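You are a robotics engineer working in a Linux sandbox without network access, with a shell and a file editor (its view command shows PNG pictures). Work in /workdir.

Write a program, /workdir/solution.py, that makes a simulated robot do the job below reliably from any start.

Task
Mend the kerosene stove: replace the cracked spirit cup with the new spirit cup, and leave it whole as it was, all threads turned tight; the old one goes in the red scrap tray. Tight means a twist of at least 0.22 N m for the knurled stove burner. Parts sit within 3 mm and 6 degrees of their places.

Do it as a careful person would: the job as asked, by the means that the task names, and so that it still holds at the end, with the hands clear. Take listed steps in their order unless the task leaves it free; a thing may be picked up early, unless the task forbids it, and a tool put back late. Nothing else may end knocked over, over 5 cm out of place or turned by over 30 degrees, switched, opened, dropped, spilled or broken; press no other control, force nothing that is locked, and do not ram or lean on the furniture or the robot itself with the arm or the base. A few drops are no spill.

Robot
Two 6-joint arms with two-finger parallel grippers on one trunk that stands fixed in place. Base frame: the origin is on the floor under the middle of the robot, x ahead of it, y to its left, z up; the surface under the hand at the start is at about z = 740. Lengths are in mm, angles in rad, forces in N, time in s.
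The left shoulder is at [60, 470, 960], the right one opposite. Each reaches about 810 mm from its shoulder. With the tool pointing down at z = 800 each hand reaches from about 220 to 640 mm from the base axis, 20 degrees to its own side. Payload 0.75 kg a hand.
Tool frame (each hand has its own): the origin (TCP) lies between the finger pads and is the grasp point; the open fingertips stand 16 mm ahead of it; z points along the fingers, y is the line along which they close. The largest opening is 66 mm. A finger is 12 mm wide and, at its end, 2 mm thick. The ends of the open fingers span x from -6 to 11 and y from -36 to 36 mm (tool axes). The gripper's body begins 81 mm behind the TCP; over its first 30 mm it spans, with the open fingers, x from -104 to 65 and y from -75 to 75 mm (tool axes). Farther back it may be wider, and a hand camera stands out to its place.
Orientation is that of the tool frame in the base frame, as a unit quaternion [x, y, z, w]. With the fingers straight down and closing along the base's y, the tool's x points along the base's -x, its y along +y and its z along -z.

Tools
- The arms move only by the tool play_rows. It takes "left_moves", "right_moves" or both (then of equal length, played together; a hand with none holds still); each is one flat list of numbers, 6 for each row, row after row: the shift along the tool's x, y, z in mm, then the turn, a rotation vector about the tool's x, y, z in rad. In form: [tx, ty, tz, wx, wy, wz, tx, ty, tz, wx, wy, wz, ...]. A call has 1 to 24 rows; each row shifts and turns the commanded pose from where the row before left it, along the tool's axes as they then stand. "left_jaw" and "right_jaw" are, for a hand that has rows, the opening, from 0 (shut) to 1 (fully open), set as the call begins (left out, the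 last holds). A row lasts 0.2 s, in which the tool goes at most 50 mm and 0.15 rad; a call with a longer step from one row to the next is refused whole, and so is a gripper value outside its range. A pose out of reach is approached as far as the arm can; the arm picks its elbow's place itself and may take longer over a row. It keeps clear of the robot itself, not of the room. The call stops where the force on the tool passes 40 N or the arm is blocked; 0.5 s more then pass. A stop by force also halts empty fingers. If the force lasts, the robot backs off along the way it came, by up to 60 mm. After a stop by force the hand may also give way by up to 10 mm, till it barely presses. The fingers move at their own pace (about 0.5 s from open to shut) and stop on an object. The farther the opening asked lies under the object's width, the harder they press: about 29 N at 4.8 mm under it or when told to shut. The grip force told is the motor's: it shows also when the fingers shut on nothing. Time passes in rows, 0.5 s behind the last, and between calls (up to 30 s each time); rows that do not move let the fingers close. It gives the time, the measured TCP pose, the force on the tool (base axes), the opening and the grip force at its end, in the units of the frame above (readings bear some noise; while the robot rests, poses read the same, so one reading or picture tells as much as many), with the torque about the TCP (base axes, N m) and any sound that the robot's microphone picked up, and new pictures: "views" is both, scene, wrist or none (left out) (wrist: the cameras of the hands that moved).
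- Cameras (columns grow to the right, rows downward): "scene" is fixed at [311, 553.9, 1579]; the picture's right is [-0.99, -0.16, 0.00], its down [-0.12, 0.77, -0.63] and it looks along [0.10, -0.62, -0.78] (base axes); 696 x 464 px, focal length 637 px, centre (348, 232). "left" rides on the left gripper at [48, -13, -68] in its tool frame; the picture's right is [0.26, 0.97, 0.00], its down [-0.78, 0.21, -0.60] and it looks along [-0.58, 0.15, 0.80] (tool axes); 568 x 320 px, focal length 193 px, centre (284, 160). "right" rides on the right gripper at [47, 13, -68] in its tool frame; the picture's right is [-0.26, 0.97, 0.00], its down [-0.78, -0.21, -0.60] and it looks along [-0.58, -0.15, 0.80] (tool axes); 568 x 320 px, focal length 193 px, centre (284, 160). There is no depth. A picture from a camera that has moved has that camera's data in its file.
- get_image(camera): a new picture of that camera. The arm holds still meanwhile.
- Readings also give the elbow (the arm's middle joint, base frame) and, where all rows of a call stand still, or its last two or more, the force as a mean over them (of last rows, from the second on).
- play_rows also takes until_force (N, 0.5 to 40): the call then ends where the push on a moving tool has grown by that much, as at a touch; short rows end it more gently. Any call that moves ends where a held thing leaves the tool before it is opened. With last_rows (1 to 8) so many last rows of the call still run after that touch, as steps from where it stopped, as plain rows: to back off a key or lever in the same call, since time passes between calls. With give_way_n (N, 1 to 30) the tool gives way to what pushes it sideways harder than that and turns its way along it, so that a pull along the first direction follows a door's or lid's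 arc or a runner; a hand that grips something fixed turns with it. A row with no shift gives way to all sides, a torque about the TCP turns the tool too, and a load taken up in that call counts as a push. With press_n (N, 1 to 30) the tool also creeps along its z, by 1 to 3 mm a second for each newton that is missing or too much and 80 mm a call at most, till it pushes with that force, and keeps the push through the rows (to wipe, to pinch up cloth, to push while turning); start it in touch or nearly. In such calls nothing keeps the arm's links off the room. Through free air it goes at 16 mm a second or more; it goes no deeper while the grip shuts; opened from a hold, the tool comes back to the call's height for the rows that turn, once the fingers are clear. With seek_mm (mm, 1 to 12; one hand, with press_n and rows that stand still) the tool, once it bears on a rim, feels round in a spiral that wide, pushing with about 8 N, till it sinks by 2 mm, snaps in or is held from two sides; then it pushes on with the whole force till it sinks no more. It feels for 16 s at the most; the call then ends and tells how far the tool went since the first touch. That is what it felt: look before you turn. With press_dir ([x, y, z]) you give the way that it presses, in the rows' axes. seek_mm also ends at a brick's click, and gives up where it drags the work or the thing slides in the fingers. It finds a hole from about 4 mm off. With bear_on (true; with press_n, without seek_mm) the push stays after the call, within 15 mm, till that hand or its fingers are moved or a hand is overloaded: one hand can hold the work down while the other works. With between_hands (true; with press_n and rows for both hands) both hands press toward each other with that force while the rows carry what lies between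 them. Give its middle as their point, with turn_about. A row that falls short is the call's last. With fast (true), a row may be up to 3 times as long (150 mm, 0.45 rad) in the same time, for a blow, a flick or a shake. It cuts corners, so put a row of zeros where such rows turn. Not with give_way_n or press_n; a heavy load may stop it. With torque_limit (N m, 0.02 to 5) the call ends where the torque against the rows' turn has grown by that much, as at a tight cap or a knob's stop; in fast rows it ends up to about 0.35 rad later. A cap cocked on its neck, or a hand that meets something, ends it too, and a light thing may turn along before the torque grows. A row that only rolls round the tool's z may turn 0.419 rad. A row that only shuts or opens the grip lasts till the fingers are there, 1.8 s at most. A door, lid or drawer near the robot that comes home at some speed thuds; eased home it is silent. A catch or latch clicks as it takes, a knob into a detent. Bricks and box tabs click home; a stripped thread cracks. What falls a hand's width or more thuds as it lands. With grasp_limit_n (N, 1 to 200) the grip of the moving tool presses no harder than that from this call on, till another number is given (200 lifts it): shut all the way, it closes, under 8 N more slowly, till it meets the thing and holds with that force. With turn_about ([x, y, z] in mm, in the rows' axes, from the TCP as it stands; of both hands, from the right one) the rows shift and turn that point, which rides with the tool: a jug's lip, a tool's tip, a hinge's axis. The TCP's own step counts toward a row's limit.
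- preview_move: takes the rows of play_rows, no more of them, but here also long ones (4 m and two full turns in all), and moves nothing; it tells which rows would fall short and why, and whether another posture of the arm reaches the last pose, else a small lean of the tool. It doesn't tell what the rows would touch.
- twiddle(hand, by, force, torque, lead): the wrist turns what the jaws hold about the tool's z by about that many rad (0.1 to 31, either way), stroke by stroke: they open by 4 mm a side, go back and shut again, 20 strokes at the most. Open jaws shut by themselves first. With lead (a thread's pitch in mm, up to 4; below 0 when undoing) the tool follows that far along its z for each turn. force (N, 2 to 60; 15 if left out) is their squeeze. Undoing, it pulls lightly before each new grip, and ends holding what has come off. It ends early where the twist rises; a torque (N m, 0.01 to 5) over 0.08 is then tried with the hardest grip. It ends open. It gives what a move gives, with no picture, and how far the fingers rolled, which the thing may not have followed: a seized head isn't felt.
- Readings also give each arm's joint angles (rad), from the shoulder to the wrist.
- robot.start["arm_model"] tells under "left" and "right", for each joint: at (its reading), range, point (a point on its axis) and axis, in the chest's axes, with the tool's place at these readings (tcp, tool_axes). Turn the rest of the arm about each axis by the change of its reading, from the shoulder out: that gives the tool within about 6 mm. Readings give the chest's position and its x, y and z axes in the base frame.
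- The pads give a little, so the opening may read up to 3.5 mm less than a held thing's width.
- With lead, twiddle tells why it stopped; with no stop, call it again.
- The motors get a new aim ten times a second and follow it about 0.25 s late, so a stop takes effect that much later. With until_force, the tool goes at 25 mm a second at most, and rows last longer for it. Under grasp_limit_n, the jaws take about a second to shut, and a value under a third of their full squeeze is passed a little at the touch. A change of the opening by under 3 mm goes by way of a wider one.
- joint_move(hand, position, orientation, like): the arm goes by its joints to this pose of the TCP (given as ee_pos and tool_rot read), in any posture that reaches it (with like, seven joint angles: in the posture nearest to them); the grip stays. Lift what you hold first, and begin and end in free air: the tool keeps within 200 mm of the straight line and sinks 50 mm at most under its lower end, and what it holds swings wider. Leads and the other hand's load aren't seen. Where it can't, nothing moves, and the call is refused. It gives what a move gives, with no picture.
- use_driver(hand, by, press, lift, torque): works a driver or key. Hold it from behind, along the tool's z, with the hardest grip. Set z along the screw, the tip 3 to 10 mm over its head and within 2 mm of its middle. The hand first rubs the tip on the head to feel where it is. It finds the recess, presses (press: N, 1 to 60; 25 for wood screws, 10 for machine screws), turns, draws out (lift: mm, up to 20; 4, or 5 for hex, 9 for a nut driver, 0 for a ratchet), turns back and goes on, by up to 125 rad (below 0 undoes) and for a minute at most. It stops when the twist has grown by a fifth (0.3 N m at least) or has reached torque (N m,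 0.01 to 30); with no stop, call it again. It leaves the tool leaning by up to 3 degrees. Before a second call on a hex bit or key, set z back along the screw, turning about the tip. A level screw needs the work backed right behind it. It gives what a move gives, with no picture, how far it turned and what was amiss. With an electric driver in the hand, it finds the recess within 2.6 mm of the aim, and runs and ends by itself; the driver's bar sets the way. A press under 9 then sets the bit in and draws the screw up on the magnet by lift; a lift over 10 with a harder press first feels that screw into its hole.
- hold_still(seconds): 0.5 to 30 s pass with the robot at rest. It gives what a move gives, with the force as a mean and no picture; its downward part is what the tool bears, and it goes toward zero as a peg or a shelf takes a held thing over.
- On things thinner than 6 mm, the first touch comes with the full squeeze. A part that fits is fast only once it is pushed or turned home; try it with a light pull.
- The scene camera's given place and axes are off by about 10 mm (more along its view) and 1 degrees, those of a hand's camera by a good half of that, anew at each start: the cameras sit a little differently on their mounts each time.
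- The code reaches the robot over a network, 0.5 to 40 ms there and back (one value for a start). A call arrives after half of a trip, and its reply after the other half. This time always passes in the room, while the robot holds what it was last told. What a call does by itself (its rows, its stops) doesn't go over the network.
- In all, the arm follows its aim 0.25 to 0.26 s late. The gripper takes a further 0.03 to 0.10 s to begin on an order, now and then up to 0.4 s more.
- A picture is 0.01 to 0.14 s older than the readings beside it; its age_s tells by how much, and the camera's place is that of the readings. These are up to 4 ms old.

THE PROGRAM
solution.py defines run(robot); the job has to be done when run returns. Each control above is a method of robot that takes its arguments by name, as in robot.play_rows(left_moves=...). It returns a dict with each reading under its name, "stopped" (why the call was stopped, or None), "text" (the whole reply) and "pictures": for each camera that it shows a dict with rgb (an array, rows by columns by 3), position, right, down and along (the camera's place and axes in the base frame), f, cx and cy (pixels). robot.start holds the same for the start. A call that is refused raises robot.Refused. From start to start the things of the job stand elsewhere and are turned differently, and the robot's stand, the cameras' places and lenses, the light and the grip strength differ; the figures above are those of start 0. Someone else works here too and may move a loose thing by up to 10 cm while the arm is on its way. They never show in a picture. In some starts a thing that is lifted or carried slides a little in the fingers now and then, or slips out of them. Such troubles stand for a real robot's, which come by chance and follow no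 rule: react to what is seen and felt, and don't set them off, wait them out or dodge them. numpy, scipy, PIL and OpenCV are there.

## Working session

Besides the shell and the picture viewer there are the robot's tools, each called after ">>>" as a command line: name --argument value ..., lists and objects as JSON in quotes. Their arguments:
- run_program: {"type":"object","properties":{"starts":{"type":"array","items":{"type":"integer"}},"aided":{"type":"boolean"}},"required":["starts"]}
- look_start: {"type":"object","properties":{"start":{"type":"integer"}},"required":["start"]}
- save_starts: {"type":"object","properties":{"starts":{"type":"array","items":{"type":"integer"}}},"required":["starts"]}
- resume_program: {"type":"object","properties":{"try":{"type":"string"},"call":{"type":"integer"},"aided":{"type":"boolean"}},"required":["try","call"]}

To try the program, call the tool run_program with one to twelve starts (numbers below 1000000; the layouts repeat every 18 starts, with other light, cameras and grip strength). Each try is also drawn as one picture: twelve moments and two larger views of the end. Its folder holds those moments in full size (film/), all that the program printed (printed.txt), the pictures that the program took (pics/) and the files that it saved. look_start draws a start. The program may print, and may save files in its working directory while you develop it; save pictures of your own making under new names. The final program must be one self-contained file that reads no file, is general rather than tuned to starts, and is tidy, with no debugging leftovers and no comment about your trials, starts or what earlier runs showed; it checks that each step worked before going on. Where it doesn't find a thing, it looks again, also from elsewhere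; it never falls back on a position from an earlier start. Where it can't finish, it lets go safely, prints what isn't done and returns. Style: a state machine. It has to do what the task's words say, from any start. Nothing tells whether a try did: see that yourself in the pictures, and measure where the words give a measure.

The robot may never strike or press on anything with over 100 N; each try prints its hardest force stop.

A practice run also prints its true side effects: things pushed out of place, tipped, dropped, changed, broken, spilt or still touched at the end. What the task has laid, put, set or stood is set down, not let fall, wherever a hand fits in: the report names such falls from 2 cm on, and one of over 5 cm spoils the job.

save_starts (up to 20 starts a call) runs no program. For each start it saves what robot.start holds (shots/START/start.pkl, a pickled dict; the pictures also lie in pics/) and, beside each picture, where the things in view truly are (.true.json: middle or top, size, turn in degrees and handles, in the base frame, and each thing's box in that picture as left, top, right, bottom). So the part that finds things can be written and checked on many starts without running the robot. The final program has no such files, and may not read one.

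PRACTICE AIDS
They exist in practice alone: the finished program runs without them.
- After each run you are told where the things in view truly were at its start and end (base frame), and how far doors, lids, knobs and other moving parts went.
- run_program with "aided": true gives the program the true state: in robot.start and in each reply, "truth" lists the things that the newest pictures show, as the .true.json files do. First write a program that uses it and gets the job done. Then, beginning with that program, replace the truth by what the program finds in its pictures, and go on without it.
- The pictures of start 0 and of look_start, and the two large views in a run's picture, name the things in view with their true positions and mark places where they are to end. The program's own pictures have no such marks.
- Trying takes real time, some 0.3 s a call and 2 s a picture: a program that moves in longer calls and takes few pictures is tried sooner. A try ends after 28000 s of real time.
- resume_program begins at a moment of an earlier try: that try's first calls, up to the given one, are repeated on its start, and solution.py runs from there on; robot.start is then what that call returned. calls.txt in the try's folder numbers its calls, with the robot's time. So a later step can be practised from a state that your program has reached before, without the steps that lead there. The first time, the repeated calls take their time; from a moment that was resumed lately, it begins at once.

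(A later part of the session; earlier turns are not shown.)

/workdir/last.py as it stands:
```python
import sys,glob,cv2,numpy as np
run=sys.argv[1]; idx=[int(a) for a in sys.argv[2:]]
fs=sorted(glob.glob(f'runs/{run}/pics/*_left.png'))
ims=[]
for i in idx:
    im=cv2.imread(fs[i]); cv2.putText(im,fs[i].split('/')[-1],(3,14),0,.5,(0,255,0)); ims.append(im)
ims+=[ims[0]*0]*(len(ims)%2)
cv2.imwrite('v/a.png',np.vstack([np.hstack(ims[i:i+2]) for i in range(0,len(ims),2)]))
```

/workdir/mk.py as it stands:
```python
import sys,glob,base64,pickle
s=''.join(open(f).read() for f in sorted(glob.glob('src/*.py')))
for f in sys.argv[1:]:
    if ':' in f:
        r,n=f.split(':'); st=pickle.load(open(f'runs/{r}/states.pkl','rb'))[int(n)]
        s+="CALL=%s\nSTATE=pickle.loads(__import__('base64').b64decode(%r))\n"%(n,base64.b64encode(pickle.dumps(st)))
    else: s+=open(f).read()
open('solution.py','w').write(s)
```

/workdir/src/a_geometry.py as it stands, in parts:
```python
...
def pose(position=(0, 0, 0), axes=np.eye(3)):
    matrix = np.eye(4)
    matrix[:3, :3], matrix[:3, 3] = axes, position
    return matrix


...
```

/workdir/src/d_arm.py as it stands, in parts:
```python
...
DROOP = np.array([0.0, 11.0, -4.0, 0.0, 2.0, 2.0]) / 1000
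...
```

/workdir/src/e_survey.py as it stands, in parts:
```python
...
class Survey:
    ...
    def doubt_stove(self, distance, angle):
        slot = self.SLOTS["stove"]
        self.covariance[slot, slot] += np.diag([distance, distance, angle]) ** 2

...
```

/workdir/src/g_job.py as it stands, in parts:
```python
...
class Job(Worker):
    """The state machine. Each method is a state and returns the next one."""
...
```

View /workdir/v/a.png

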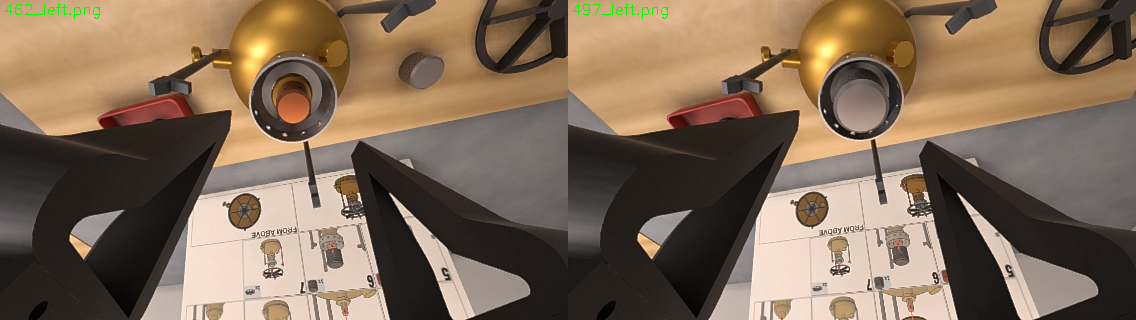

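>>> run_program --starts '[324,325,326,327,328,329,330,331,332,333,334,335]'

```text
start 324: the program ran to its end; ended at 728 s after 486 calls; force stops 0; side effects: none; picture: runs/032_start324/film.png
truly, at the start (base frame, mm): new spirit cup middle [343.0, -71.0, 756.0], turned -125.0 degrees; steel wind collar middle [404.0, 130.0, 880.0], turned -90.0 degrees; perforated outer cap middle [404.0, 130.0, 886.0], turned -90.0 degrees; black pan grate middle [404.0, 130.0, 915.0], turned -90.0 degrees; knurled stove burner middle [404.0, 130.0, 859.0], turned -90.0 degrees; cracked spirit cup middle [404.0, 130.0, 840.0], turned -90.0 degrees; kero scrap top [444.0, -60.0, 753.0], turned -90.0 degrees; brass stove tank middle [408.0, 118.0, 833.0], turned -90.0 degrees; kerosene stove board middle [379.0, 130.0, 750.0], turned -90.0 degrees; red scrap tray middle [444.0, -60.0, 763.0], turned -90.0 degrees
truly, at the end (base frame, mm): new spirit cup middle [400.0, 134.0, 840.0], turned -80.0 degrees; steel wind collar middle [399.0, 134.0, 880.0], turned -88.0 degrees; perforated outer cap middle [400.0, 134.0, 886.0], turned -82.0 degrees; black pan grate middle [400.0, 134.0, 915.0], turned -90.0 degrees; knurled stove burner middle [399.0, 134.0, 859.0], turned 168.0 degrees; cracked spirit cup middle [446.0, -59.0, 760.0], turned -68.0 degrees; kero scrap top [444.0, -60.0, 753.0], turned -90.0 degrees; teal pack towel middle [415.0, -612.0, 761.0], its own corners [[511.0, -531.0, 741.0], [486.0, -605.0, 741.0], [375.0, -714.0, 758.0], [432.0, -541.0, 747.0]], 22% lying open; brass stove tank middle [404.0, 122.0, 833.0], turned -90.0 degrees
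The burner is tight with 0.39 N m.
The stove is mended and the cracked cup lies in the tray.

start 325: the program ran to its end; ended at 3344 s after 1537 calls; force stops 0; side effects: none; picture: runs/032_start325/film.png
truly, at the start (base frame, mm): new spirit cup middle [316.0, 118.0, 756.0], turned 47.0 degrees; steel wind collar middle [454.0, 230.0, 880.0], turned -90.0 degrees; perforated outer cap middle [454.0, 230.0, 886.0], turned -90.0 degrees; black pan grate middle [454.0, 230.0, 915.0], turned -90.0 degrees; knurled stove burner middle [454.0, 230.0, 859.0], turned -90.0 degrees; cracked spirit cup middle [454.0, 230.0, 840.0], turned -90.0 degrees; kero scrap top [447.0, 47.0, 753.0], turned 86.0 degrees; red scrap tray middle [447.0, 47.0, 763.0], turned 86.0 degrees; brass stove tank middle [458.0, 218.0, 833.0], turned -90.0 degrees; kerosene stove board middle [429.0, 230.0, 750.0], turned -90.0 degrees
truly, at the end (base frame, mm): new spirit cup middle [448.0, 234.0, 840.0], turned 52.0 degrees; steel wind collar middle [315.0, 523.0, 760.0], turned -90.0 degrees; copper inner cap middle [407.0, 398.0, 760.0], turned -75.0 degrees; perforated outer cap middle [485.0, 393.0, 765.0], turned -62.0 degrees; black pan grate middle [452.0, 526.0, 757.0], turned -90.0 degrees; knurled stove burner middle [315.0, 300.0, 768.0], turned 160.0 degrees; cracked spirit cup middle [446.0, 46.0, 760.0], turned -90.0 degrees; kero scrap top [447.0, 47.0, 753.0], turned 86.0 degrees; teal pack towel middle [465.0, -512.0, 761.0], its own corners [[561.0, -431.0, 741.0], [536.0, -505.0, 741.0], [425.0, -614.0, 758.0], [482.0, -441.0, 747.0]], 22% lying open; brass stove tank middle [452.0, 222.0, 833.0], turned -90.0 degrees; kerosene stove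 board middle [429.0, 230.0, 750.0], turned -90.0 degrees
Trouble in put_aside: stopped in row 3 (left hand): the held thing left the tool; the commanded pose is now the measured one
Trouble in pick_up: the burner is not to be seen
Trouble in locate: the burner is not to be seen
Trouble in locate: the burner is not to be seen
Trouble in locate: the burner is not to be seen
Trouble in locate: the burner is not to be seen
Trouble in locate: the burner is not to be seen
Trouble in locate: the burner is not to be seen
Trouble in locate: the burner is not to be seen
Trouble in locate: the burner is not to be seen
Trouble in locate: the burner is not to be seen
Trouble in locate: the burner is not to be seen
Trouble in locate: the burner is not to be seen
Trouble in locate: the burner is not to be seen
Trouble in locate: the burner is not to be seen
Trouble in locate: the burner is not to be seen
Not done: the burner is not fitted; the wind collar is not fitted; the inner cap is not fitted; the outer cap is not fitted; the grate is not fitted; the burner is not tight.

start 326: the program ran to its end; ended at 789 s after 533 calls; force stops 0; side effects: none; picture: runs/032_start326/film.png
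truly, at the start (base frame, mm): new spirit cup middle [318.0, -124.0, 756.0], turned -145.0 degrees; steel wind collar middle [454.0, 80.0, 880.0], turned -90.0 degrees; perforated outer cap middle [454.0, 80.0, 886.0], turned -90.0 degrees; black pan grate middle [454.0, 80.0, 915.0], turned -90.0 degrees; knurled stove burner middle [454.0, 80.0, 859.0], turned -90.0 degrees; cracked spirit cup middle [454.0, 80.0, 840.0], turned -90.0 degrees; kero scrap top [494.0, -110.0, 753.0], turned -90.0 degrees; red scrap tray middle [494.0, -110.0, 763.0], turned -90.0 degrees; brass stove tank middle [459.0, 68.0, 833.0], turned -90.0 degrees; kerosene stove board middle [429.0, 80.0, 750.0], turned -90.0 degrees
truly, at the end (base frame, mm): new spirit cup middle [451.0, 83.0, 840.0], turned -75.0 degrees; steel wind collar middle [452.0, 83.0, 880.0], turned -87.0 degrees; perforated outer cap middle [452.0, 82.0, 886.0], turned -88.0 degrees; black pan grate middle [452.0, 81.0, 915.0], turned -90.0 degrees; knurled stove burner middle [452.0, 83.0, 859.0], turned 161.0 degrees; cracked spirit cup middle [497.0, -109.0, 760.0], turned -59.0 degrees; kero scrap top [494.0, -109.0, 753.0], turned -90.0 degrees; teal pack towel middle [465.0, -662.0, 761.0], its own corners [[561.0, -581.0, 741.0], [536.0, -655.0, 741.0], [425.0, -764.0, 758.0], [482.0, -591.0, 747.0]], 22% lying open
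The burner is tight with 0.37 N m.
Trouble in fit: the inner cap doesn't go down on its seat
The stove is mended and the cracked cup lies in the tray.

start 327: the program ran to its end; ended at 680 s after 461 calls; force stops 0; side effects: none; picture: runs/032_start327/film.png
truly, at the start (base frame, mm): new spirit cup middle [302.0, -50.0, 756.0], turned -7.0 degrees; steel wind collar middle [454.0, 180.0, 880.0], turned -90.0 degrees; perforated outer cap middle [454.0, 180.0, 886.0], turned -90.0 degrees; black pan grate middle [454.0, 180.0, 915.0], turned -90.0 degrees; knurled stove burner middle [454.0, 180.0, 859.0], turned -90.0 degrees; cracked spirit cup middle [454.0, 180.0, 840.0], turned -90.0 degrees; kero scrap top [494.0, -10.0, 753.0], turned -90.0 degrees; brass stove tank middle [458.0, 168.0, 833.0], turned -90.0 degrees; red scrap tray middle [494.0, -10.0, 763.0], turned -90.0 degrees; kerosene stove board middle [429.0, 180.0, 750.0], turned -90.0 degrees
truly, at the end (base frame, mm): new spirit cup middle [450.0, 185.0, 840.0], turned -9.0 degrees; steel wind collar middle [450.0, 184.0, 880.0], turned -87.0 degrees; perforated outer cap middle [449.0, 185.0, 886.0], turned -94.0 degrees; black pan grate middle [451.0, 183.0, 915.0], turned -92.0 degrees; knurled stove burner middle [450.0, 184.0, 859.0], turned 128.0 degrees; cracked spirit cup middle [494.0, -12.0, 760.0], turned -75.0 degrees; kero scrap top [494.0, -10.0, 753.0], turned -90.0 degrees; teal pack towel middle [465.0, -562.0, 761.0], its own corners [[561.0, -481.0, 741.0], [536.0, -555.0, 741.0], [425.0, -664.0, 758.0], [482.0, -491.0, 747.0]], 22% lying open; brass stove tank middle [454.0, 172.0, 833.0], turned -92.0 degrees; kerosene stove board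 middle [429.0, 180.0, 750.0], turned -90.0 degrees
The burner is tight with 0.37 N m.
The stove is mended and the cracked cup lies in the tray.

start 328: the program ran to its end; ended at 762 s after 501 calls; force stops 0; side effects: none; picture: runs/032_start328/film.png
truly, at the start (base frame, mm): new spirit cup middle [287.0, 98.0, 756.0], turned -99.0 degrees; steel wind collar middle [404.0, 130.0, 880.0], turned -90.0 degrees; perforated outer cap middle [404.0, 130.0, 886.0], turned -90.0 degrees; black pan grate middle [404.0, 130.0, 915.0], turned -90.0 degrees; knurled stove burner middle [404.0, 130.0, 859.0], turned -90.0 degrees; cracked spirit cup middle [404.0, 130.0, 840.0], turned -90.0 degrees; kero scrap top [360.0, -69.0, 753.0], turned 76.0 degrees; red scrap tray middle [360.0, -69.0, 763.0], turned 76.0 degrees; brass stove tank middle [409.0, 118.0, 833.0], turned -90.0 degrees; kerosene stove board middle [379.0, 130.0, 750.0], turned -90.0 degrees
truly, at the end (base frame, mm): new spirit cup middle [402.0, 134.0, 840.0], turned -11.0 degrees; steel wind collar middle [402.0, 133.0, 880.0], turned -87.0 degrees; perforated outer cap middle [402.0, 133.0, 886.0], turned -88.0 degrees; black pan grate middle [402.0, 134.0, 915.0], turned -90.0 degrees; knurled stove burner middle [402.0, 134.0, 859.0], turned 2.0 degrees; cracked spirit cup middle [362.0, -66.0, 760.0], turned -102.0 degrees; kero scrap top [361.0, -68.0, 753.0], turned 76.0 degrees; teal pack towel middle [415.0, -612.0, 761.0], its own corners [[511.0, -531.0, 741.0], [486.0, -605.0, 741.0], [375.0, -714.0, 758.0], [432.0, -541.0, 747.0]], 22% lying open; brass stove tank middle [406.0, 122.0, 833.0], turned -90.0 degrees
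The burner is tight with 0.39 N m.
The stove is mended and the cracked cup lies in the tray.

start 329: the program ran to its end; ended at 695 s after 472 calls; force stops 0; side effects: none; picture: runs/032_start329/film.png
truly, at the start (base frame, mm): new spirit cup middle [283.0, 4.0, 756.0], turned -109.0 degrees; steel wind collar middle [404.0, 230.0, 880.0], turned -90.0 degrees; perforated outer cap middle [404.0, 230.0, 886.0], turned -90.0 degrees; black pan grate middle [404.0, 230.0, 915.0], turned -90.0 degrees; knurled stove burner middle [404.0, 230.0, 859.0], turned -90.0 degrees; cracked spirit cup middle [404.0, 230.0, 840.0], turned -90.0 degrees; kero scrap top [408.0, 64.0, 753.0], turned 7.0 degrees; red scrap tray middle [408.0, 64.0, 763.0], turned 7.0 degrees; brass stove tank middle [409.0, 218.0, 833.0], turned -90.0 degrees; kerosene stove board middle [379.0, 230.0, 750.0], turned -90.0 degrees
truly, at the end (base frame, mm): new spirit cup middle [399.0, 237.0, 840.0], turned -111.0 degrees; steel wind collar middle [398.0, 237.0, 880.0], turned -89.0 degrees; perforated outer cap middle [398.0, 237.0, 886.0], turned -90.0 degrees; black pan grate middle [399.0, 237.0, 915.0], turned -91.0 degrees; knurled stove burner middle [398.0, 237.0, 859.0], turned 157.0 degrees; cracked spirit cup middle [409.0, 63.0, 760.0], turned -149.0 degrees; kero scrap top [408.0, 64.0, 753.0], turned 6.0 degrees; brass stove tank middle [403.0, 225.0, 833.0], turned -91.0 degrees; teal pack towel middle [415.0, -512.0, 761.0], its own corners [[511.0, -431.0, 741.0], [486.0, -505.0, 741.0], [375.0, -614.0, 758.0], [432.0, -441.0, 747.0]], 22% lying open; kerosene stove board middle [379.0, 230.0, 750.0], turned -90.0 degrees
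The burner is tight with 0.39 N m.
The stove is mended and the cracked cup lies in the tray.

start 330: the program ran to its end; ended at 739 s after 494 calls; force stops 0; side effects: none; picture: runs/032_start330/film.png
truly, at the start (base frame, mm): new spirit cup middle [321.0, -3.0, 756.0], turned -10.0 degrees; steel wind collar middle [454.0, 80.0, 880.0], turned -90.0 degrees; perforated outer cap middle [454.0, 80.0, 886.0], turned -90.0 degrees; black pan grate middle [454.0, 80.0, 915.0], turned -90.0 degrees; knurled stove burner middle [454.0, 80.0, 859.0], turned -90.0 degrees; cracked spirit cup middle [454.0, 80.0, 840.0], turned -90.0 degrees; kero scrap top [457.0, -90.0, 753.0], turned 95.0 degrees; brass stove tank middle [459.0, 68.0, 833.0], turned -90.0 degrees; kerosene stove board middle [429.0, 80.0, 750.0], turned -90.0 degrees; red scrap tray middle [457.0, -90.0, 763.0], turned 95.0 degrees; kerosene stove leaflet middle [734.0, 88.0, 873.0], turned -100.0 degrees
truly, at the end (base frame, mm): new spirit cup middle [449.0, 85.0, 840.0], turned 28.0 degrees; steel wind collar middle [449.0, 85.0, 880.0], turned -88.0 degrees; perforated outer cap middle [449.0, 85.0, 886.0], turned -79.0 degrees; black pan grate middle [449.0, 85.0, 915.0], turned -89.0 degrees; cracked spirit cup middle [463.0, -88.0, 760.0], turned -61.0 degrees; kero scrap top [457.0, -90.0, 753.0], turned 95.0 degrees; teal pack towel middle [465.0, -662.0, 761.0], its own corners [[561.0, -581.0, 741.0], [536.0, -655.0, 741.0], [425.0, -764.0, 758.0], [482.0, -591.0, 747.0]], 22% lying open
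The burner is tight with 0.37 N m.
Trouble in fit: something keeps the left hand from its place
The stove is mended and the cracked cup lies in the tray.

start 331: the program ran to its end; ended at 736 s after 485 calls; force stops 0; side effects: none; picture: runs/032_start331/film.png
truly, at the start (base frame, mm): new spirit cup middle [398.0, -14.0, 756.0], turned -115.0 degrees; steel wind collar middle [454.0, 130.0, 880.0], turned -90.0 degrees; perforated outer cap middle [454.0, 130.0, 886.0], turned -90.0 degrees; black pan grate middle [454.0, 130.0, 915.0], turned -90.0 degrees; knurled stove burner middle [454.0, 130.0, 859.0], turned -90.0 degrees; cracked spirit cup middle [454.0, 130.0, 840.0], turned -90.0 degrees; kero scrap top [494.0, -60.0, 753.0], turned -90.0 degrees; brass stove tank middle [458.0, 118.0, 833.0], turned -90.0 degrees; kerosene stove board middle [429.0, 130.0, 750.0], turned -90.0 degrees; red scrap tray middle [494.0, -60.0, 763.0], turned -90.0 degrees
truly, at the end (base frame, mm): new spirit cup middle [451.0, 134.0, 840.0], turned -137.0 degrees; steel wind collar middle [451.0, 134.0, 880.0], turned -88.0 degrees; perforated outer cap middle [451.0, 134.0, 886.0], turned -79.0 degrees; black pan grate middle [452.0, 133.0, 915.0], turned -91.0 degrees; knurled stove burner middle [451.0, 133.0, 859.0], turned 143.0 degrees; cracked spirit cup middle [487.0, -70.0, 760.0], turned -104.0 degrees; kero scrap top [492.0, -62.0, 753.0], turned -90.0 degrees; teal pack towel middle [465.0, -612.0, 761.0], its own corners [[561.0, -531.0, 741.0], [536.0, -605.0, 741.0], [425.0, -714.0, 758.0], [482.0, -541.0, 747.0]], 22% lying open
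The burner is tight with 0.37 N m.
The stove is mended and the cracked cup lies in the tray.

start 332: the program ran to its end; ended at 673 s after 439 calls; force stops 0; side effects: none; picture: runs/032_start332/film.png
truly, at the start (base frame, mm): new spirit cup middle [375.0, 24.0, 756.0], turned -53.0 degrees; steel wind collar middle [454.0, 230.0, 880.0], turned -90.0 degrees; perforated outer cap middle [454.0, 230.0, 886.0], turned -90.0 degrees; black pan grate middle [454.0, 230.0, 915.0], turned -90.0 degrees; knurled stove burner middle [454.0, 230.0, 859.0], turned -90.0 degrees; cracked spirit cup middle [454.0, 230.0, 840.0], turned -90.0 degrees; kero scrap top [494.0, 40.0, 753.0], turned -90.0 degrees; brass stove tank middle [459.0, 218.0, 833.0], turned -90.0 degrees; red scrap tray middle [494.0, 40.0, 763.0], turned -90.0 degrees; kerosene stove board middle [429.0, 230.0, 750.0], turned -90.0 degrees
truly, at the end (base frame, mm): new spirit cup middle [447.0, 234.0, 840.0], turned -55.0 degrees; steel wind collar middle [446.0, 234.0, 880.0], turned -89.0 degrees; black pan grate middle [445.0, 234.0, 915.0], turned -91.0 degrees; knurled stove burner middle [446.0, 234.0, 859.0], turned 154.0 degrees; cracked spirit cup middle [495.0, 46.0, 760.0], turned 108.0 degrees; kero scrap top [494.0, 40.0, 753.0], turned -90.0 degrees; teal pack towel middle [465.0, -512.0, 761.0], its own corners [[561.0, -431.0, 741.0], [536.0, -505.0, 741.0], [425.0, -614.0, 758.0], [482.0, -441.0, 747.0]], 22% lying open; brass stove tank middle [451.0, 222.0, 833.0], turned -90.0 degrees; kerosene stove board middle [429.0, 230.0, 750.0], turned -90.0 degrees
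The burner is tight with 0.41 N m.
The stove is mended and the cracked cup lies in the tray.

start 333: the program ran to its end; ended at 790 s after 537 calls; force stops 0; side effects: none; picture: runs/032_start333/film.png
truly, at the start (base frame, mm): new spirit cup middle [354.0, -60.0, 756.0], turned -117.0 degrees; steel wind collar middle [454.0, 130.0, 880.0], turned -90.0 degrees; perforated outer cap middle [454.0, 130.0, 886.0], turned -90.0 degrees; black pan grate middle [454.0, 130.0, 915.0], turned -90.0 degrees; knurled stove burner middle [454.0, 130.0, 859.0], turned -90.0 degrees; cracked spirit cup middle [454.0, 130.0, 840.0], turned -90.0 degrees; kero scrap top [494.0, -60.0, 753.0], turned -90.0 degrees; red scrap tray middle [494.0, -60.0, 763.0], turned -90.0 degrees; brass stove tank middle [458.0, 118.0, 833.0], turned -90.0 degrees; kerosene stove board middle [429.0, 130.0, 750.0], turned -90.0 degrees
truly, at the end (base frame, mm): new spirit cup middle [449.0, 135.0, 840.0], turned -57.0 degrees; steel wind collar middle [449.0, 134.0, 880.0], turned -88.0 degrees; perforated outer cap middle [449.0, 134.0, 886.0], turned -88.0 degrees; black pan grate middle [450.0, 133.0, 915.0], turned -89.0 degrees; knurled stove burner middle [449.0, 135.0, 859.0], turned 160.0 degrees; cracked spirit cup middle [492.0, -61.0, 760.0], turned -38.0 degrees; kero scrap top [494.0, -60.0, 753.0], turned -90.0 degrees; teal pack towel middle [465.0, -612.0, 761.0], its own corners [[561.0, -531.0, 741.0], [536.0, -605.0, 741.0], [425.0, -714.0, 758.0], [482.0, -541.0, 747.0]], 22% lying open
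The burner is tight with 0.37 N m.
Trouble in pick_up: the fingers have missed the grate
The stove is mended and the cracked cup lies in the tray.

start 334: the program ran to its end; ended at 770 s after 509 calls; force stops 0; side effects: none; picture: runs/032_start334/film.png
truly, at the start (base frame, mm): new spirit cup middle [292.0, -91.0, 756.0], turned 157.0 degrees; steel wind collar middle [404.0, 130.0, 880.0], turned -90.0 degrees; perforated outer cap middle [404.0, 130.0, 886.0], turned -90.0 degrees; black pan grate middle [404.0, 130.0, 915.0], turned -90.0 degrees; knurled stove burner middle [404.0, 130.0, 859.0], turned -90.0 degrees; cracked spirit cup middle [404.0, 130.0, 840.0], turned -90.0 degrees; kero scrap top [444.0, -60.0, 753.0], turned -90.0 degrees; brass stove tank middle [409.0, 118.0, 833.0], turned -90.0 degrees; kerosene stove board middle [379.0, 130.0, 750.0], turned -90.0 degrees; red scrap tray middle [444.0, -60.0, 763.0], turned -90.0 degrees; kerosene stove leaflet middle [688.0, 102.0, 873.0], turned -90.0 degrees
truly, at the end (base frame, mm): new spirit cup middle [400.0, 135.0, 840.0], turned 164.0 degrees; steel wind collar middle [401.0, 135.0, 880.0], turned -86.0 degrees; perforated outer cap middle [400.0, 135.0, 886.0], turned -80.0 degrees; black pan grate middle [400.0, 135.0, 915.0], turned -90.0 degrees; knurled stove burner middle [400.0, 135.0, 859.0], turned 159.0 degrees; cracked spirit cup middle [445.0, -61.0, 760.0], turned -70.0 degrees; kero scrap top [444.0, -60.0, 753.0], turned -90.0 degrees; teal pack towel middle [415.0, -612.0, 761.0], its own corners [[511.0, -531.0, 741.0], [486.0, -605.0, 741.0], [375.0, -714.0, 758.0], [432.0, -541.0, 747.0]], 22% lying open; brass stove tank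 middle [405.0, 123.0, 833.0], turned -90.0 degrees
The burner is tight with 0.38 N m.
Trouble in fit: the wind collar doesn't go down on its seat
Trouble in pick_up: something keeps the left hand from its place
The stove is mended and the cracked cup lies in the tray.

start 335: the program ran to its end; ended at 710 s after 485 calls; force stops 0; side effects: none; picture: runs/032_start335/film.png
truly, at the start (base frame, mm): new spirit cup middle [288.0, 68.0, 756.0], turned 170.0 degrees; steel wind collar middle [404.0, 130.0, 880.0], turned -90.0 degrees; perforated outer cap middle [404.0, 130.0, 886.0], turned -90.0 degrees; black pan grate middle [404.0, 130.0, 915.0], turned -90.0 degrees; knurled stove burner middle [404.0, 130.0, 859.0], turned -90.0 degrees; cracked spirit cup middle [404.0, 130.0, 840.0], turned -90.0 degrees; kero scrap top [345.0, -94.0, 753.0], turned -99.0 degrees; red scrap tray middle [345.0, -94.0, 763.0], turned -99.0 degrees; brass stove tank middle [409.0, 118.0, 833.0], turned -90.0 degrees; kerosene stove board middle [379.0, 130.0, 750.0], turned -90.0 degrees; kerosene stove leaflet middle [666.0, 69.0, 873.0], turned -83.0 degrees
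truly, at the end (base frame, mm): new spirit cup middle [399.0, 137.0, 840.0], turned -54.0 degrees; steel wind collar middle [398.0, 137.0, 880.0], turned -91.0 degrees; perforated outer cap middle [397.0, 137.0, 886.0], turned -92.0 degrees; black pan grate middle [398.0, 136.0, 915.0], turned -93.0 degrees; knurled stove burner middle [398.0, 137.0, 859.0], turned 129.0 degrees; cracked spirit cup middle [345.0, -89.0, 760.0], turned 79.0 degrees; kero scrap top [345.0, -94.0, 753.0], turned -99.0 degrees; teal pack towel middle [415.0, -612.0, 761.0], its own corners [[511.0, -531.0, 741.0], [486.0, -605.0, 741.0], [375.0, -714.0, 758.0], [432.0, -541.0, 747.0]], 22% lying open; brass stove tank middle [402.0, 125.0, 833.0], turned -93.0 degrees
The burner is tight with 0.39 N m.
The stove is mended and the cracked cup lies in the tray.
```

```bash
cd /workdir; ls runs/032_start325/pics | grep png | tr '\n' ' ' | cut -c1-1500; echo; cat runs/032_start325/pics/002_left.json; python3 last.py 032_start332 -11 -8 -5 -1; cp v/a.png v/b.png
```

```text
000_left.png 000_right.png 000_scene.png 002_left.png 005_left.png 008_left.png 010_left.png 013_left.png 015_left.png 018_left.png 020_left.png 024_left.png 027_left.png 031_left.png 035_left.png 038_left.png 053_left.png 061_left.png 065_left.png 081_left.png 084_left.png 087_left.png 089_left.png 093_left.png 1001_left.png 1004_left.png 1006_left.png 1008_left.png 1011_left.png 1013_left.png 1015_left.png 1018_left.png 1021_left.png 1024_left.png 1026_left.png 1028_left.png 1035_left.png 1038_left.png 1041_left.png 1043_left.png 1046_left.png 1049_left.png 1053_left.png 1056_left.png 1059_left.png 1062_left.png 1064_left.png 1066_left.png 1069_left.png 106_left.png 1072_left.png 1076_left.png 1080_left.png 1084_left.png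 1087_left.png 1089_left.png 1091_left.png 1094_left.png 1097_left.png 1099_left.png 1101_left.png 1104_left.png 1106_left.png 1108_left.png 1111_left.png 1114_left.png 1116_left.png 1118_left.png 1125_left.png 1128_left.png 112_left.png 1130_left.png 1132_left.png 1136_left.png 1139_left.png 1141_left.png 1143_left.png 1146_left.png 1148_left.png 1151_left.png 1155_left.png 1158_left.png 1161_left.png 1164_left.png 1166_left.png 1168_left.png 116_left.png 1171_left.png 1174_left.png 1176_left.png 1178_left.png 1181_left.png 1184_left.png 1186_left.png 1188_left.png 1191_left.png 1195_left.png 1197_left.png 1199_left.png 1202_left.png 1205_left.png 1207_left.png 1209_left.png 1212_left.png 1215_left.png 1219_left.png 1223_left.png 1230_left.png 1233_left.png

{"position": [271.7, 378.9, 1166.2], "right": [-0.2548, 0.967, 0.0107], "down": [0.7861, 0.2008, 0.5845], "along": [0.563, 0.1574, -0.8113], "f": 193.3, "cx": 284.0, "cy": 160.0, "age_s": 0.031}
```

View /workdir/runs/032_start325/film.png

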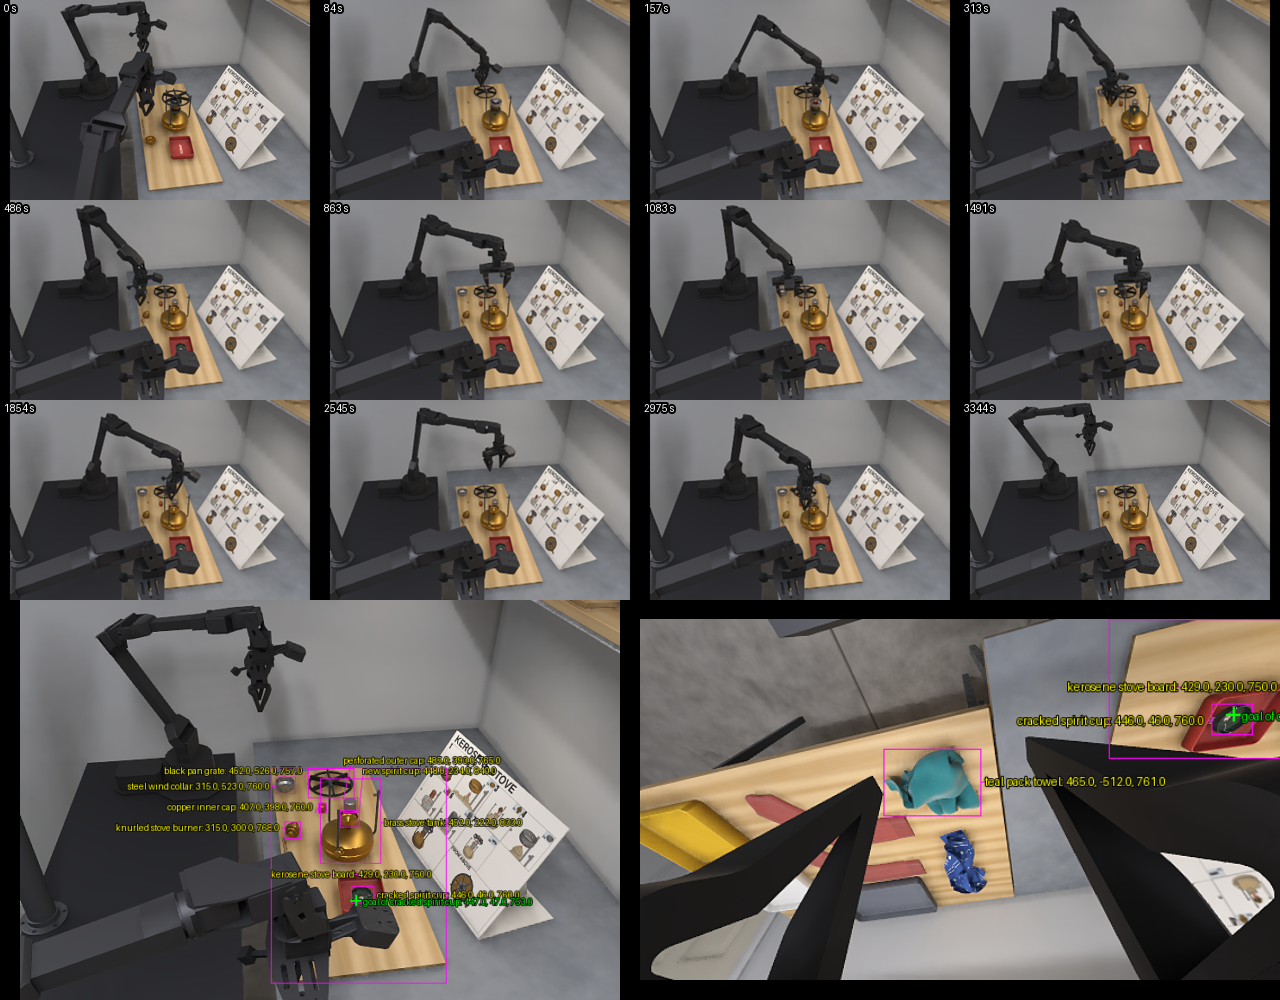

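View /workdir/v/b.png

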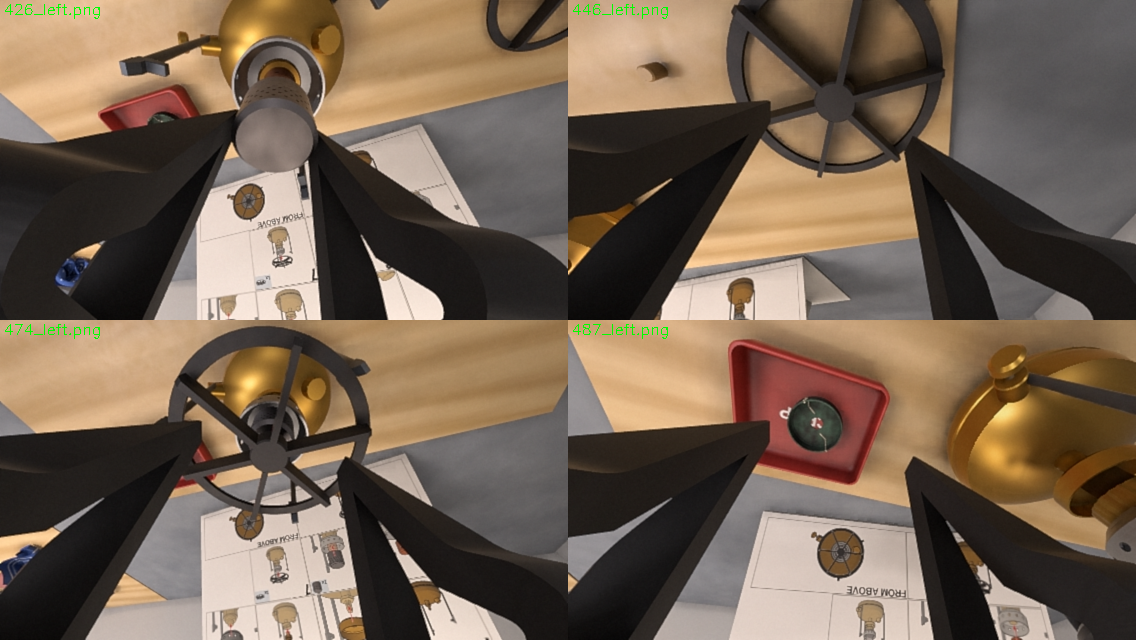

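```bash
cd /workdir && cat > sheet.py <<'EOF'
import sys,glob,cv2,numpy as np
run=sys.argv[1]; a,b=int(sys.argv[2]),int(sys.argv[3])
fs=sorted((int(f.split('/')[-1].split('_')[0]),f) for f in glob.glob(f'runs/{run}/pics/*_left.png'))
ims=[]
for n,f in fs:
    if a<=n<=b:
        im=cv2.resize(cv2.imread(f)[:230,114:454],None,fx=.8,fy=.8,interpolation=cv2.INTER_AREA); cv2.putText(im,str(n),(3,14),0,.5,(0,255,0)); ims.append(im)
ims=ims[:30]; ims+=[ims[0]*0]*(-len(ims)%5)
cv2.imwrite('v/a.png',np.vstack([np.hstack(ims[i:i+5]) for i in range(0,len(ims),5)]))
EOF
python3 sheet.py 032_start325 195 350; grep get_image runs/032_start325/calls.txt | sed -n 25,70p | tr '\n' ';'
```

```text
103 182.1 s get_image;110 190.8 s get_image;114 195.5 s get_image;122 209.2 s get_image;128 217.0 s get_image;131 222.7 s get_image;170 297.2 s get_image;172 299.1 s get_image;180 313.2 s get_image;186 321.2 s get_image;190 326.9 s get_image;198 339.9 s get_image;207 351.6 s get_image;211 356.3 s get_image;220 368.9 s get_image;232 383.2 s get_image;236 389.5 s get_image;239 395.4 s get_image;241 399.9 s get_image;243 402.8 s get_image;245 405.9 s get_image;247 410.3 s get_image;249 414.5 s get_image;252 418.7 s get_image;255 424.1 s get_image;257 428.5 s get_image;260 433.7 s get_image;263 439.5 s get_image;266 444.4 s get_image;272 452.6 s get_image;275 461.2 s get_image;277 464.5 s get_image;279 467.9 s get_image;282 475.7 s get_image;285 482.5 s get_image;287 485.8 s get_image;289 489.2 s get_image;292 498.7 s get_image;294 503.5 s get_image;297 511.5 s get_image;299 514.9 s get_image;301 518.2 s get_image;304 525.9 s get_image;307 533.0 s get_image;309 536.3 s get_image;311 539.6 s get_image;
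```

View /workdir/v/a.png

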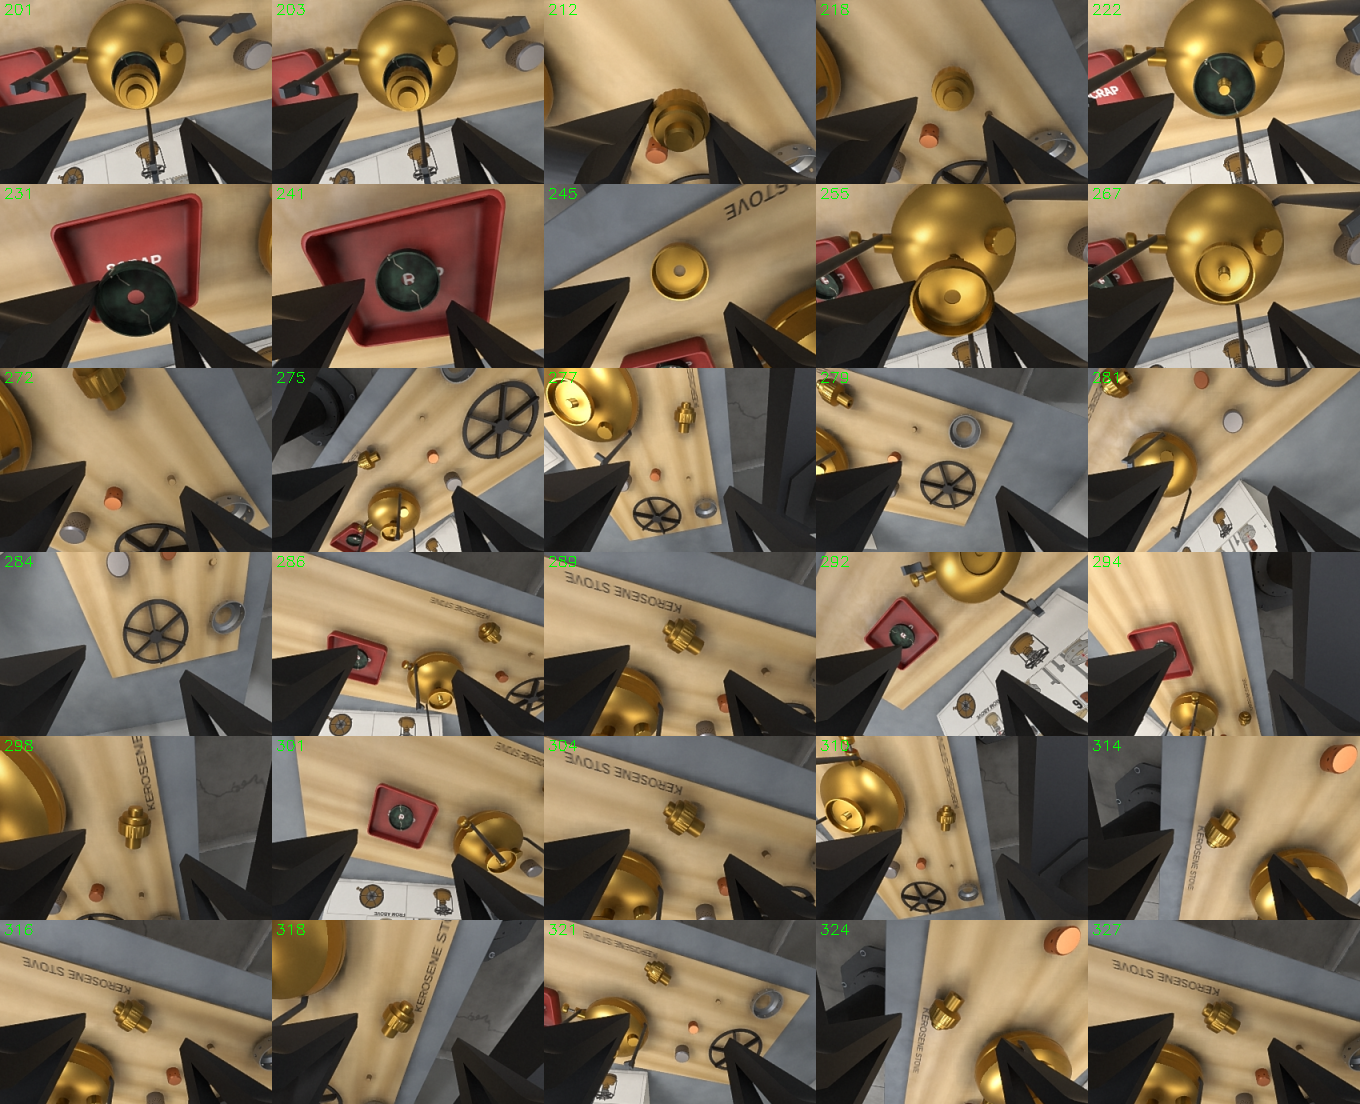

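```bash
cd /workdir && cat > hstop.py <<'EOF'
_pu=Job.pick_up
def pick_up(J):
    return None if J.part is J.bench.burner else _pu(J)
Job.pick_up=pick_up
EOF
python3 mk.py hstop.py
```

```text
(no output)
```

>>> run_program --starts '[325]' --aided true

```text
start 325: the program ran to its end; ended at 372 s after 247 calls; force stops 0; side effects: none; picture: runs/033_start325/film.png
truly, at the start (base frame, mm): new spirit cup middle [316.0, 118.0, 756.0], turned 47.0 degrees; steel wind collar middle [454.0, 230.0, 880.0], turned -90.0 degrees; perforated outer cap middle [454.0, 230.0, 886.0], turned -90.0 degrees; black pan grate middle [454.0, 230.0, 915.0], turned -90.0 degrees; knurled stove burner middle [454.0, 230.0, 859.0], turned -90.0 degrees; cracked spirit cup middle [454.0, 230.0, 840.0], turned -90.0 degrees; kero scrap top [447.0, 47.0, 753.0], turned 86.0 degrees; red scrap tray middle [447.0, 47.0, 763.0], turned 86.0 degrees; brass stove tank middle [458.0, 218.0, 833.0], turned -90.0 degrees; kerosene stove board middle [429.0, 230.0, 750.0], turned -90.0 degrees
truly, at the end (base frame, mm): new spirit cup middle [452.0, 233.0, 840.0], turned 57.0 degrees; steel wind collar middle [314.0, 536.0, 760.0], turned -90.0 degrees; copper inner cap middle [406.0, 399.0, 760.0], turned -75.0 degrees; perforated outer cap middle [486.0, 393.0, 765.0], turned -75.0 degrees; black pan grate middle [453.0, 525.0, 757.0], turned -91.0 degrees; knurled stove burner middle [342.0, 360.0, 772.0], turned -113.0 degrees; cracked spirit cup middle [449.0, 47.0, 760.0], turned -90.0 degrees; kero scrap top [447.0, 47.0, 753.0], turned 86.0 degrees; teal pack towel middle [465.0, -512.0, 761.0], its own corners [[561.0, -431.0, 741.0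], [536.0, -505.0, 741.0], [425.0, -614.0, 758.0], [482.0, -441.0, 747.0]], 22% lying open; brass stove tank middle [456.0, 220.0, 833.0], turned -90.0 degrees; kerosene stove board middle [429.0, 230.0, 750.0], turned -90.0 degrees
```

```bash
cd /workdir && grep -E "^[0-9]+ " runs/033_start325/dbg.txt | tail -5; n=$(grep -E "^[0-9]+ .*pick_up burner" runs/033_start325/dbg.txt | cut -d' ' -f1); cat > h325.py <<'EOF'
MOST_TROUBLES=1
_uns=unsnap
def unsnap(J,s):
    _uns(J,s)
    for a in (J.left,J.right): a.droop=DROOP.copy(); a.command=a.angles-DROOP
    J.part=J.bench.burner; J.part.fallen=True; J.troubles=0
    J.bench.mended[2].frame=pose((1,-13,0))@J.bench.mended[2].frame
    J.survey.values[37:39]+=(-4,1); J.survey.doubt_stove(1,.01)
    return J.locate
EOF
python3 mk.py 033_start325:$n h325.py
```

```text
220 337s fit new cup
241 363s locate new cup
245 366s choose new cup
245 366s pick_up burner
245 366s withdraw burner
```

>>> resume_program --try "032_start325" --call 236 --aided true

```text
start 325: the program ran to its end; ended at 554 s after 84 calls; force stops 0; side effects: none; picture: runs/034_start325/film.png
truly, at the start (base frame, mm): new spirit cup middle [316.0, 118.0, 756.0], turned 47.0 degrees; steel wind collar middle [454.0, 230.0, 880.0], turned -90.0 degrees; perforated outer cap middle [454.0, 230.0, 886.0], turned -90.0 degrees; black pan grate middle [454.0, 230.0, 915.0], turned -90.0 degrees; knurled stove burner middle [454.0, 230.0, 859.0], turned -90.0 degrees; cracked spirit cup middle [454.0, 230.0, 840.0], turned -90.0 degrees; kero scrap top [447.0, 47.0, 753.0], turned 86.0 degrees; red scrap tray middle [447.0, 47.0, 763.0], turned 86.0 degrees; brass stove tank middle [458.0, 218.0, 833.0], turned -90.0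 degrees; kerosene stove board middle [429.0, 230.0, 750.0], turned -90.0 degrees
truly, at the end (base frame, mm): new spirit cup middle [448.0, 234.0, 840.0], turned 52.0 degrees; steel wind collar middle [315.0, 523.0, 760.0], turned -90.0 degrees; copper inner cap middle [407.0, 398.0, 760.0], turned -75.0 degrees; perforated outer cap middle [485.0, 393.0, 765.0], turned -62.0 degrees; black pan grate middle [452.0, 526.0, 757.0], turned -90.0 degrees; knurled stove burner middle [315.0, 300.0, 768.0], turned 160.0 degrees; cracked spirit cup middle [446.0, 46.0, 760.0], turned -90.0 degrees; kero scrap top [447.0, 47.0, 753.0], turned 86.0 degrees; teal pack towel middle [465.0, -512.0, 761.0], its own corners [[561.0, -431.0, 741.0], [536.0, -505.0, 741.0], [425.0, -614.0, 758.0], [482.0, -441.0, 747.0]], 22% lying open; brass stove tank middle [452.0, 222.0, 833.0], turned -90.0 degrees; kerosene stove board middle [429.0, 230.0, 750.0], turned -90.0 degrees
```

```bash
cd /workdir && cut -c1-150 runs/034_start325/dbg.txt
```

```text
245 390s locate burner
    find 248 burner 25 q 0.03 [350.2 360.8 749. ] lean 0.0 yaw 75.1
    find 248 burner 224 q 0.46 [323.5 315.1 784.9] lean 128.6 yaw -97.2
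    find 251 burner 56 q 0.35 [320.5 314.3 785. ] lean 133.1 yaw -85.0
    find 258 burner 168 q 0.55 [326.  318.9 784.9] lean 129.4 yaw -100.1
    find 261 burner 56 q 0.38 [320.5 314.3 784.8] lean 132.1 yaw -84.4
    find 268 burner 0 q 0.00 -
    find 270 burner 0 q 0.00 -
    find 273 burner 112 q 0.79 [329.9 322.1 767.7] lean 89.6 yaw -110.4
    find 276 burner 56 q 0.39 [319.  313.2 785.4] lean 135.3 yaw -78.3
    find 283 burner 224 q 0.63 [316.3 280.1 785. ] lean 129.6 yaw 71.1
    find 286 burner 56 q 0.36 [303.  301.7 783. ] lean 131.0 yaw -18.2
    find 293 burner 224 q 0.51 [448.9 276.6 767.6] lean 90.4 yaw 81.3
    find 296 burner 56 q 0.36 [458.4 275.1 785.4] lean 127.9 yaw 75.8
    find 306 burner 56 q 0.50 [431.  189.7 785. ] lean 129.3 yaw -61.9
    find 309 burner 56 q 0.33 [451.3 204.6 785.1] lean 127.0 yaw -94.1
    find 320 burner 56 q 0.60 [333.5 277.1 785. ] lean 129.0 yaw 88.5
    find 323 burner 56 q 0.34 [322.6 295.4 792.3] lean 177.9 yaw 0.1
Trouble in locate: the burner is not to be seen
      T knurled stove burner [315.0, 300.0, 768.0] [38.0, 38.0, 47.0] yaw 160.0 tilt 90
327 546s withdraw burner
Not done: the burner is not fitted; the wind collar is not fitted; the inner cap is not fitted; the outer cap is not fitted; the grate is not fitted; 
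```

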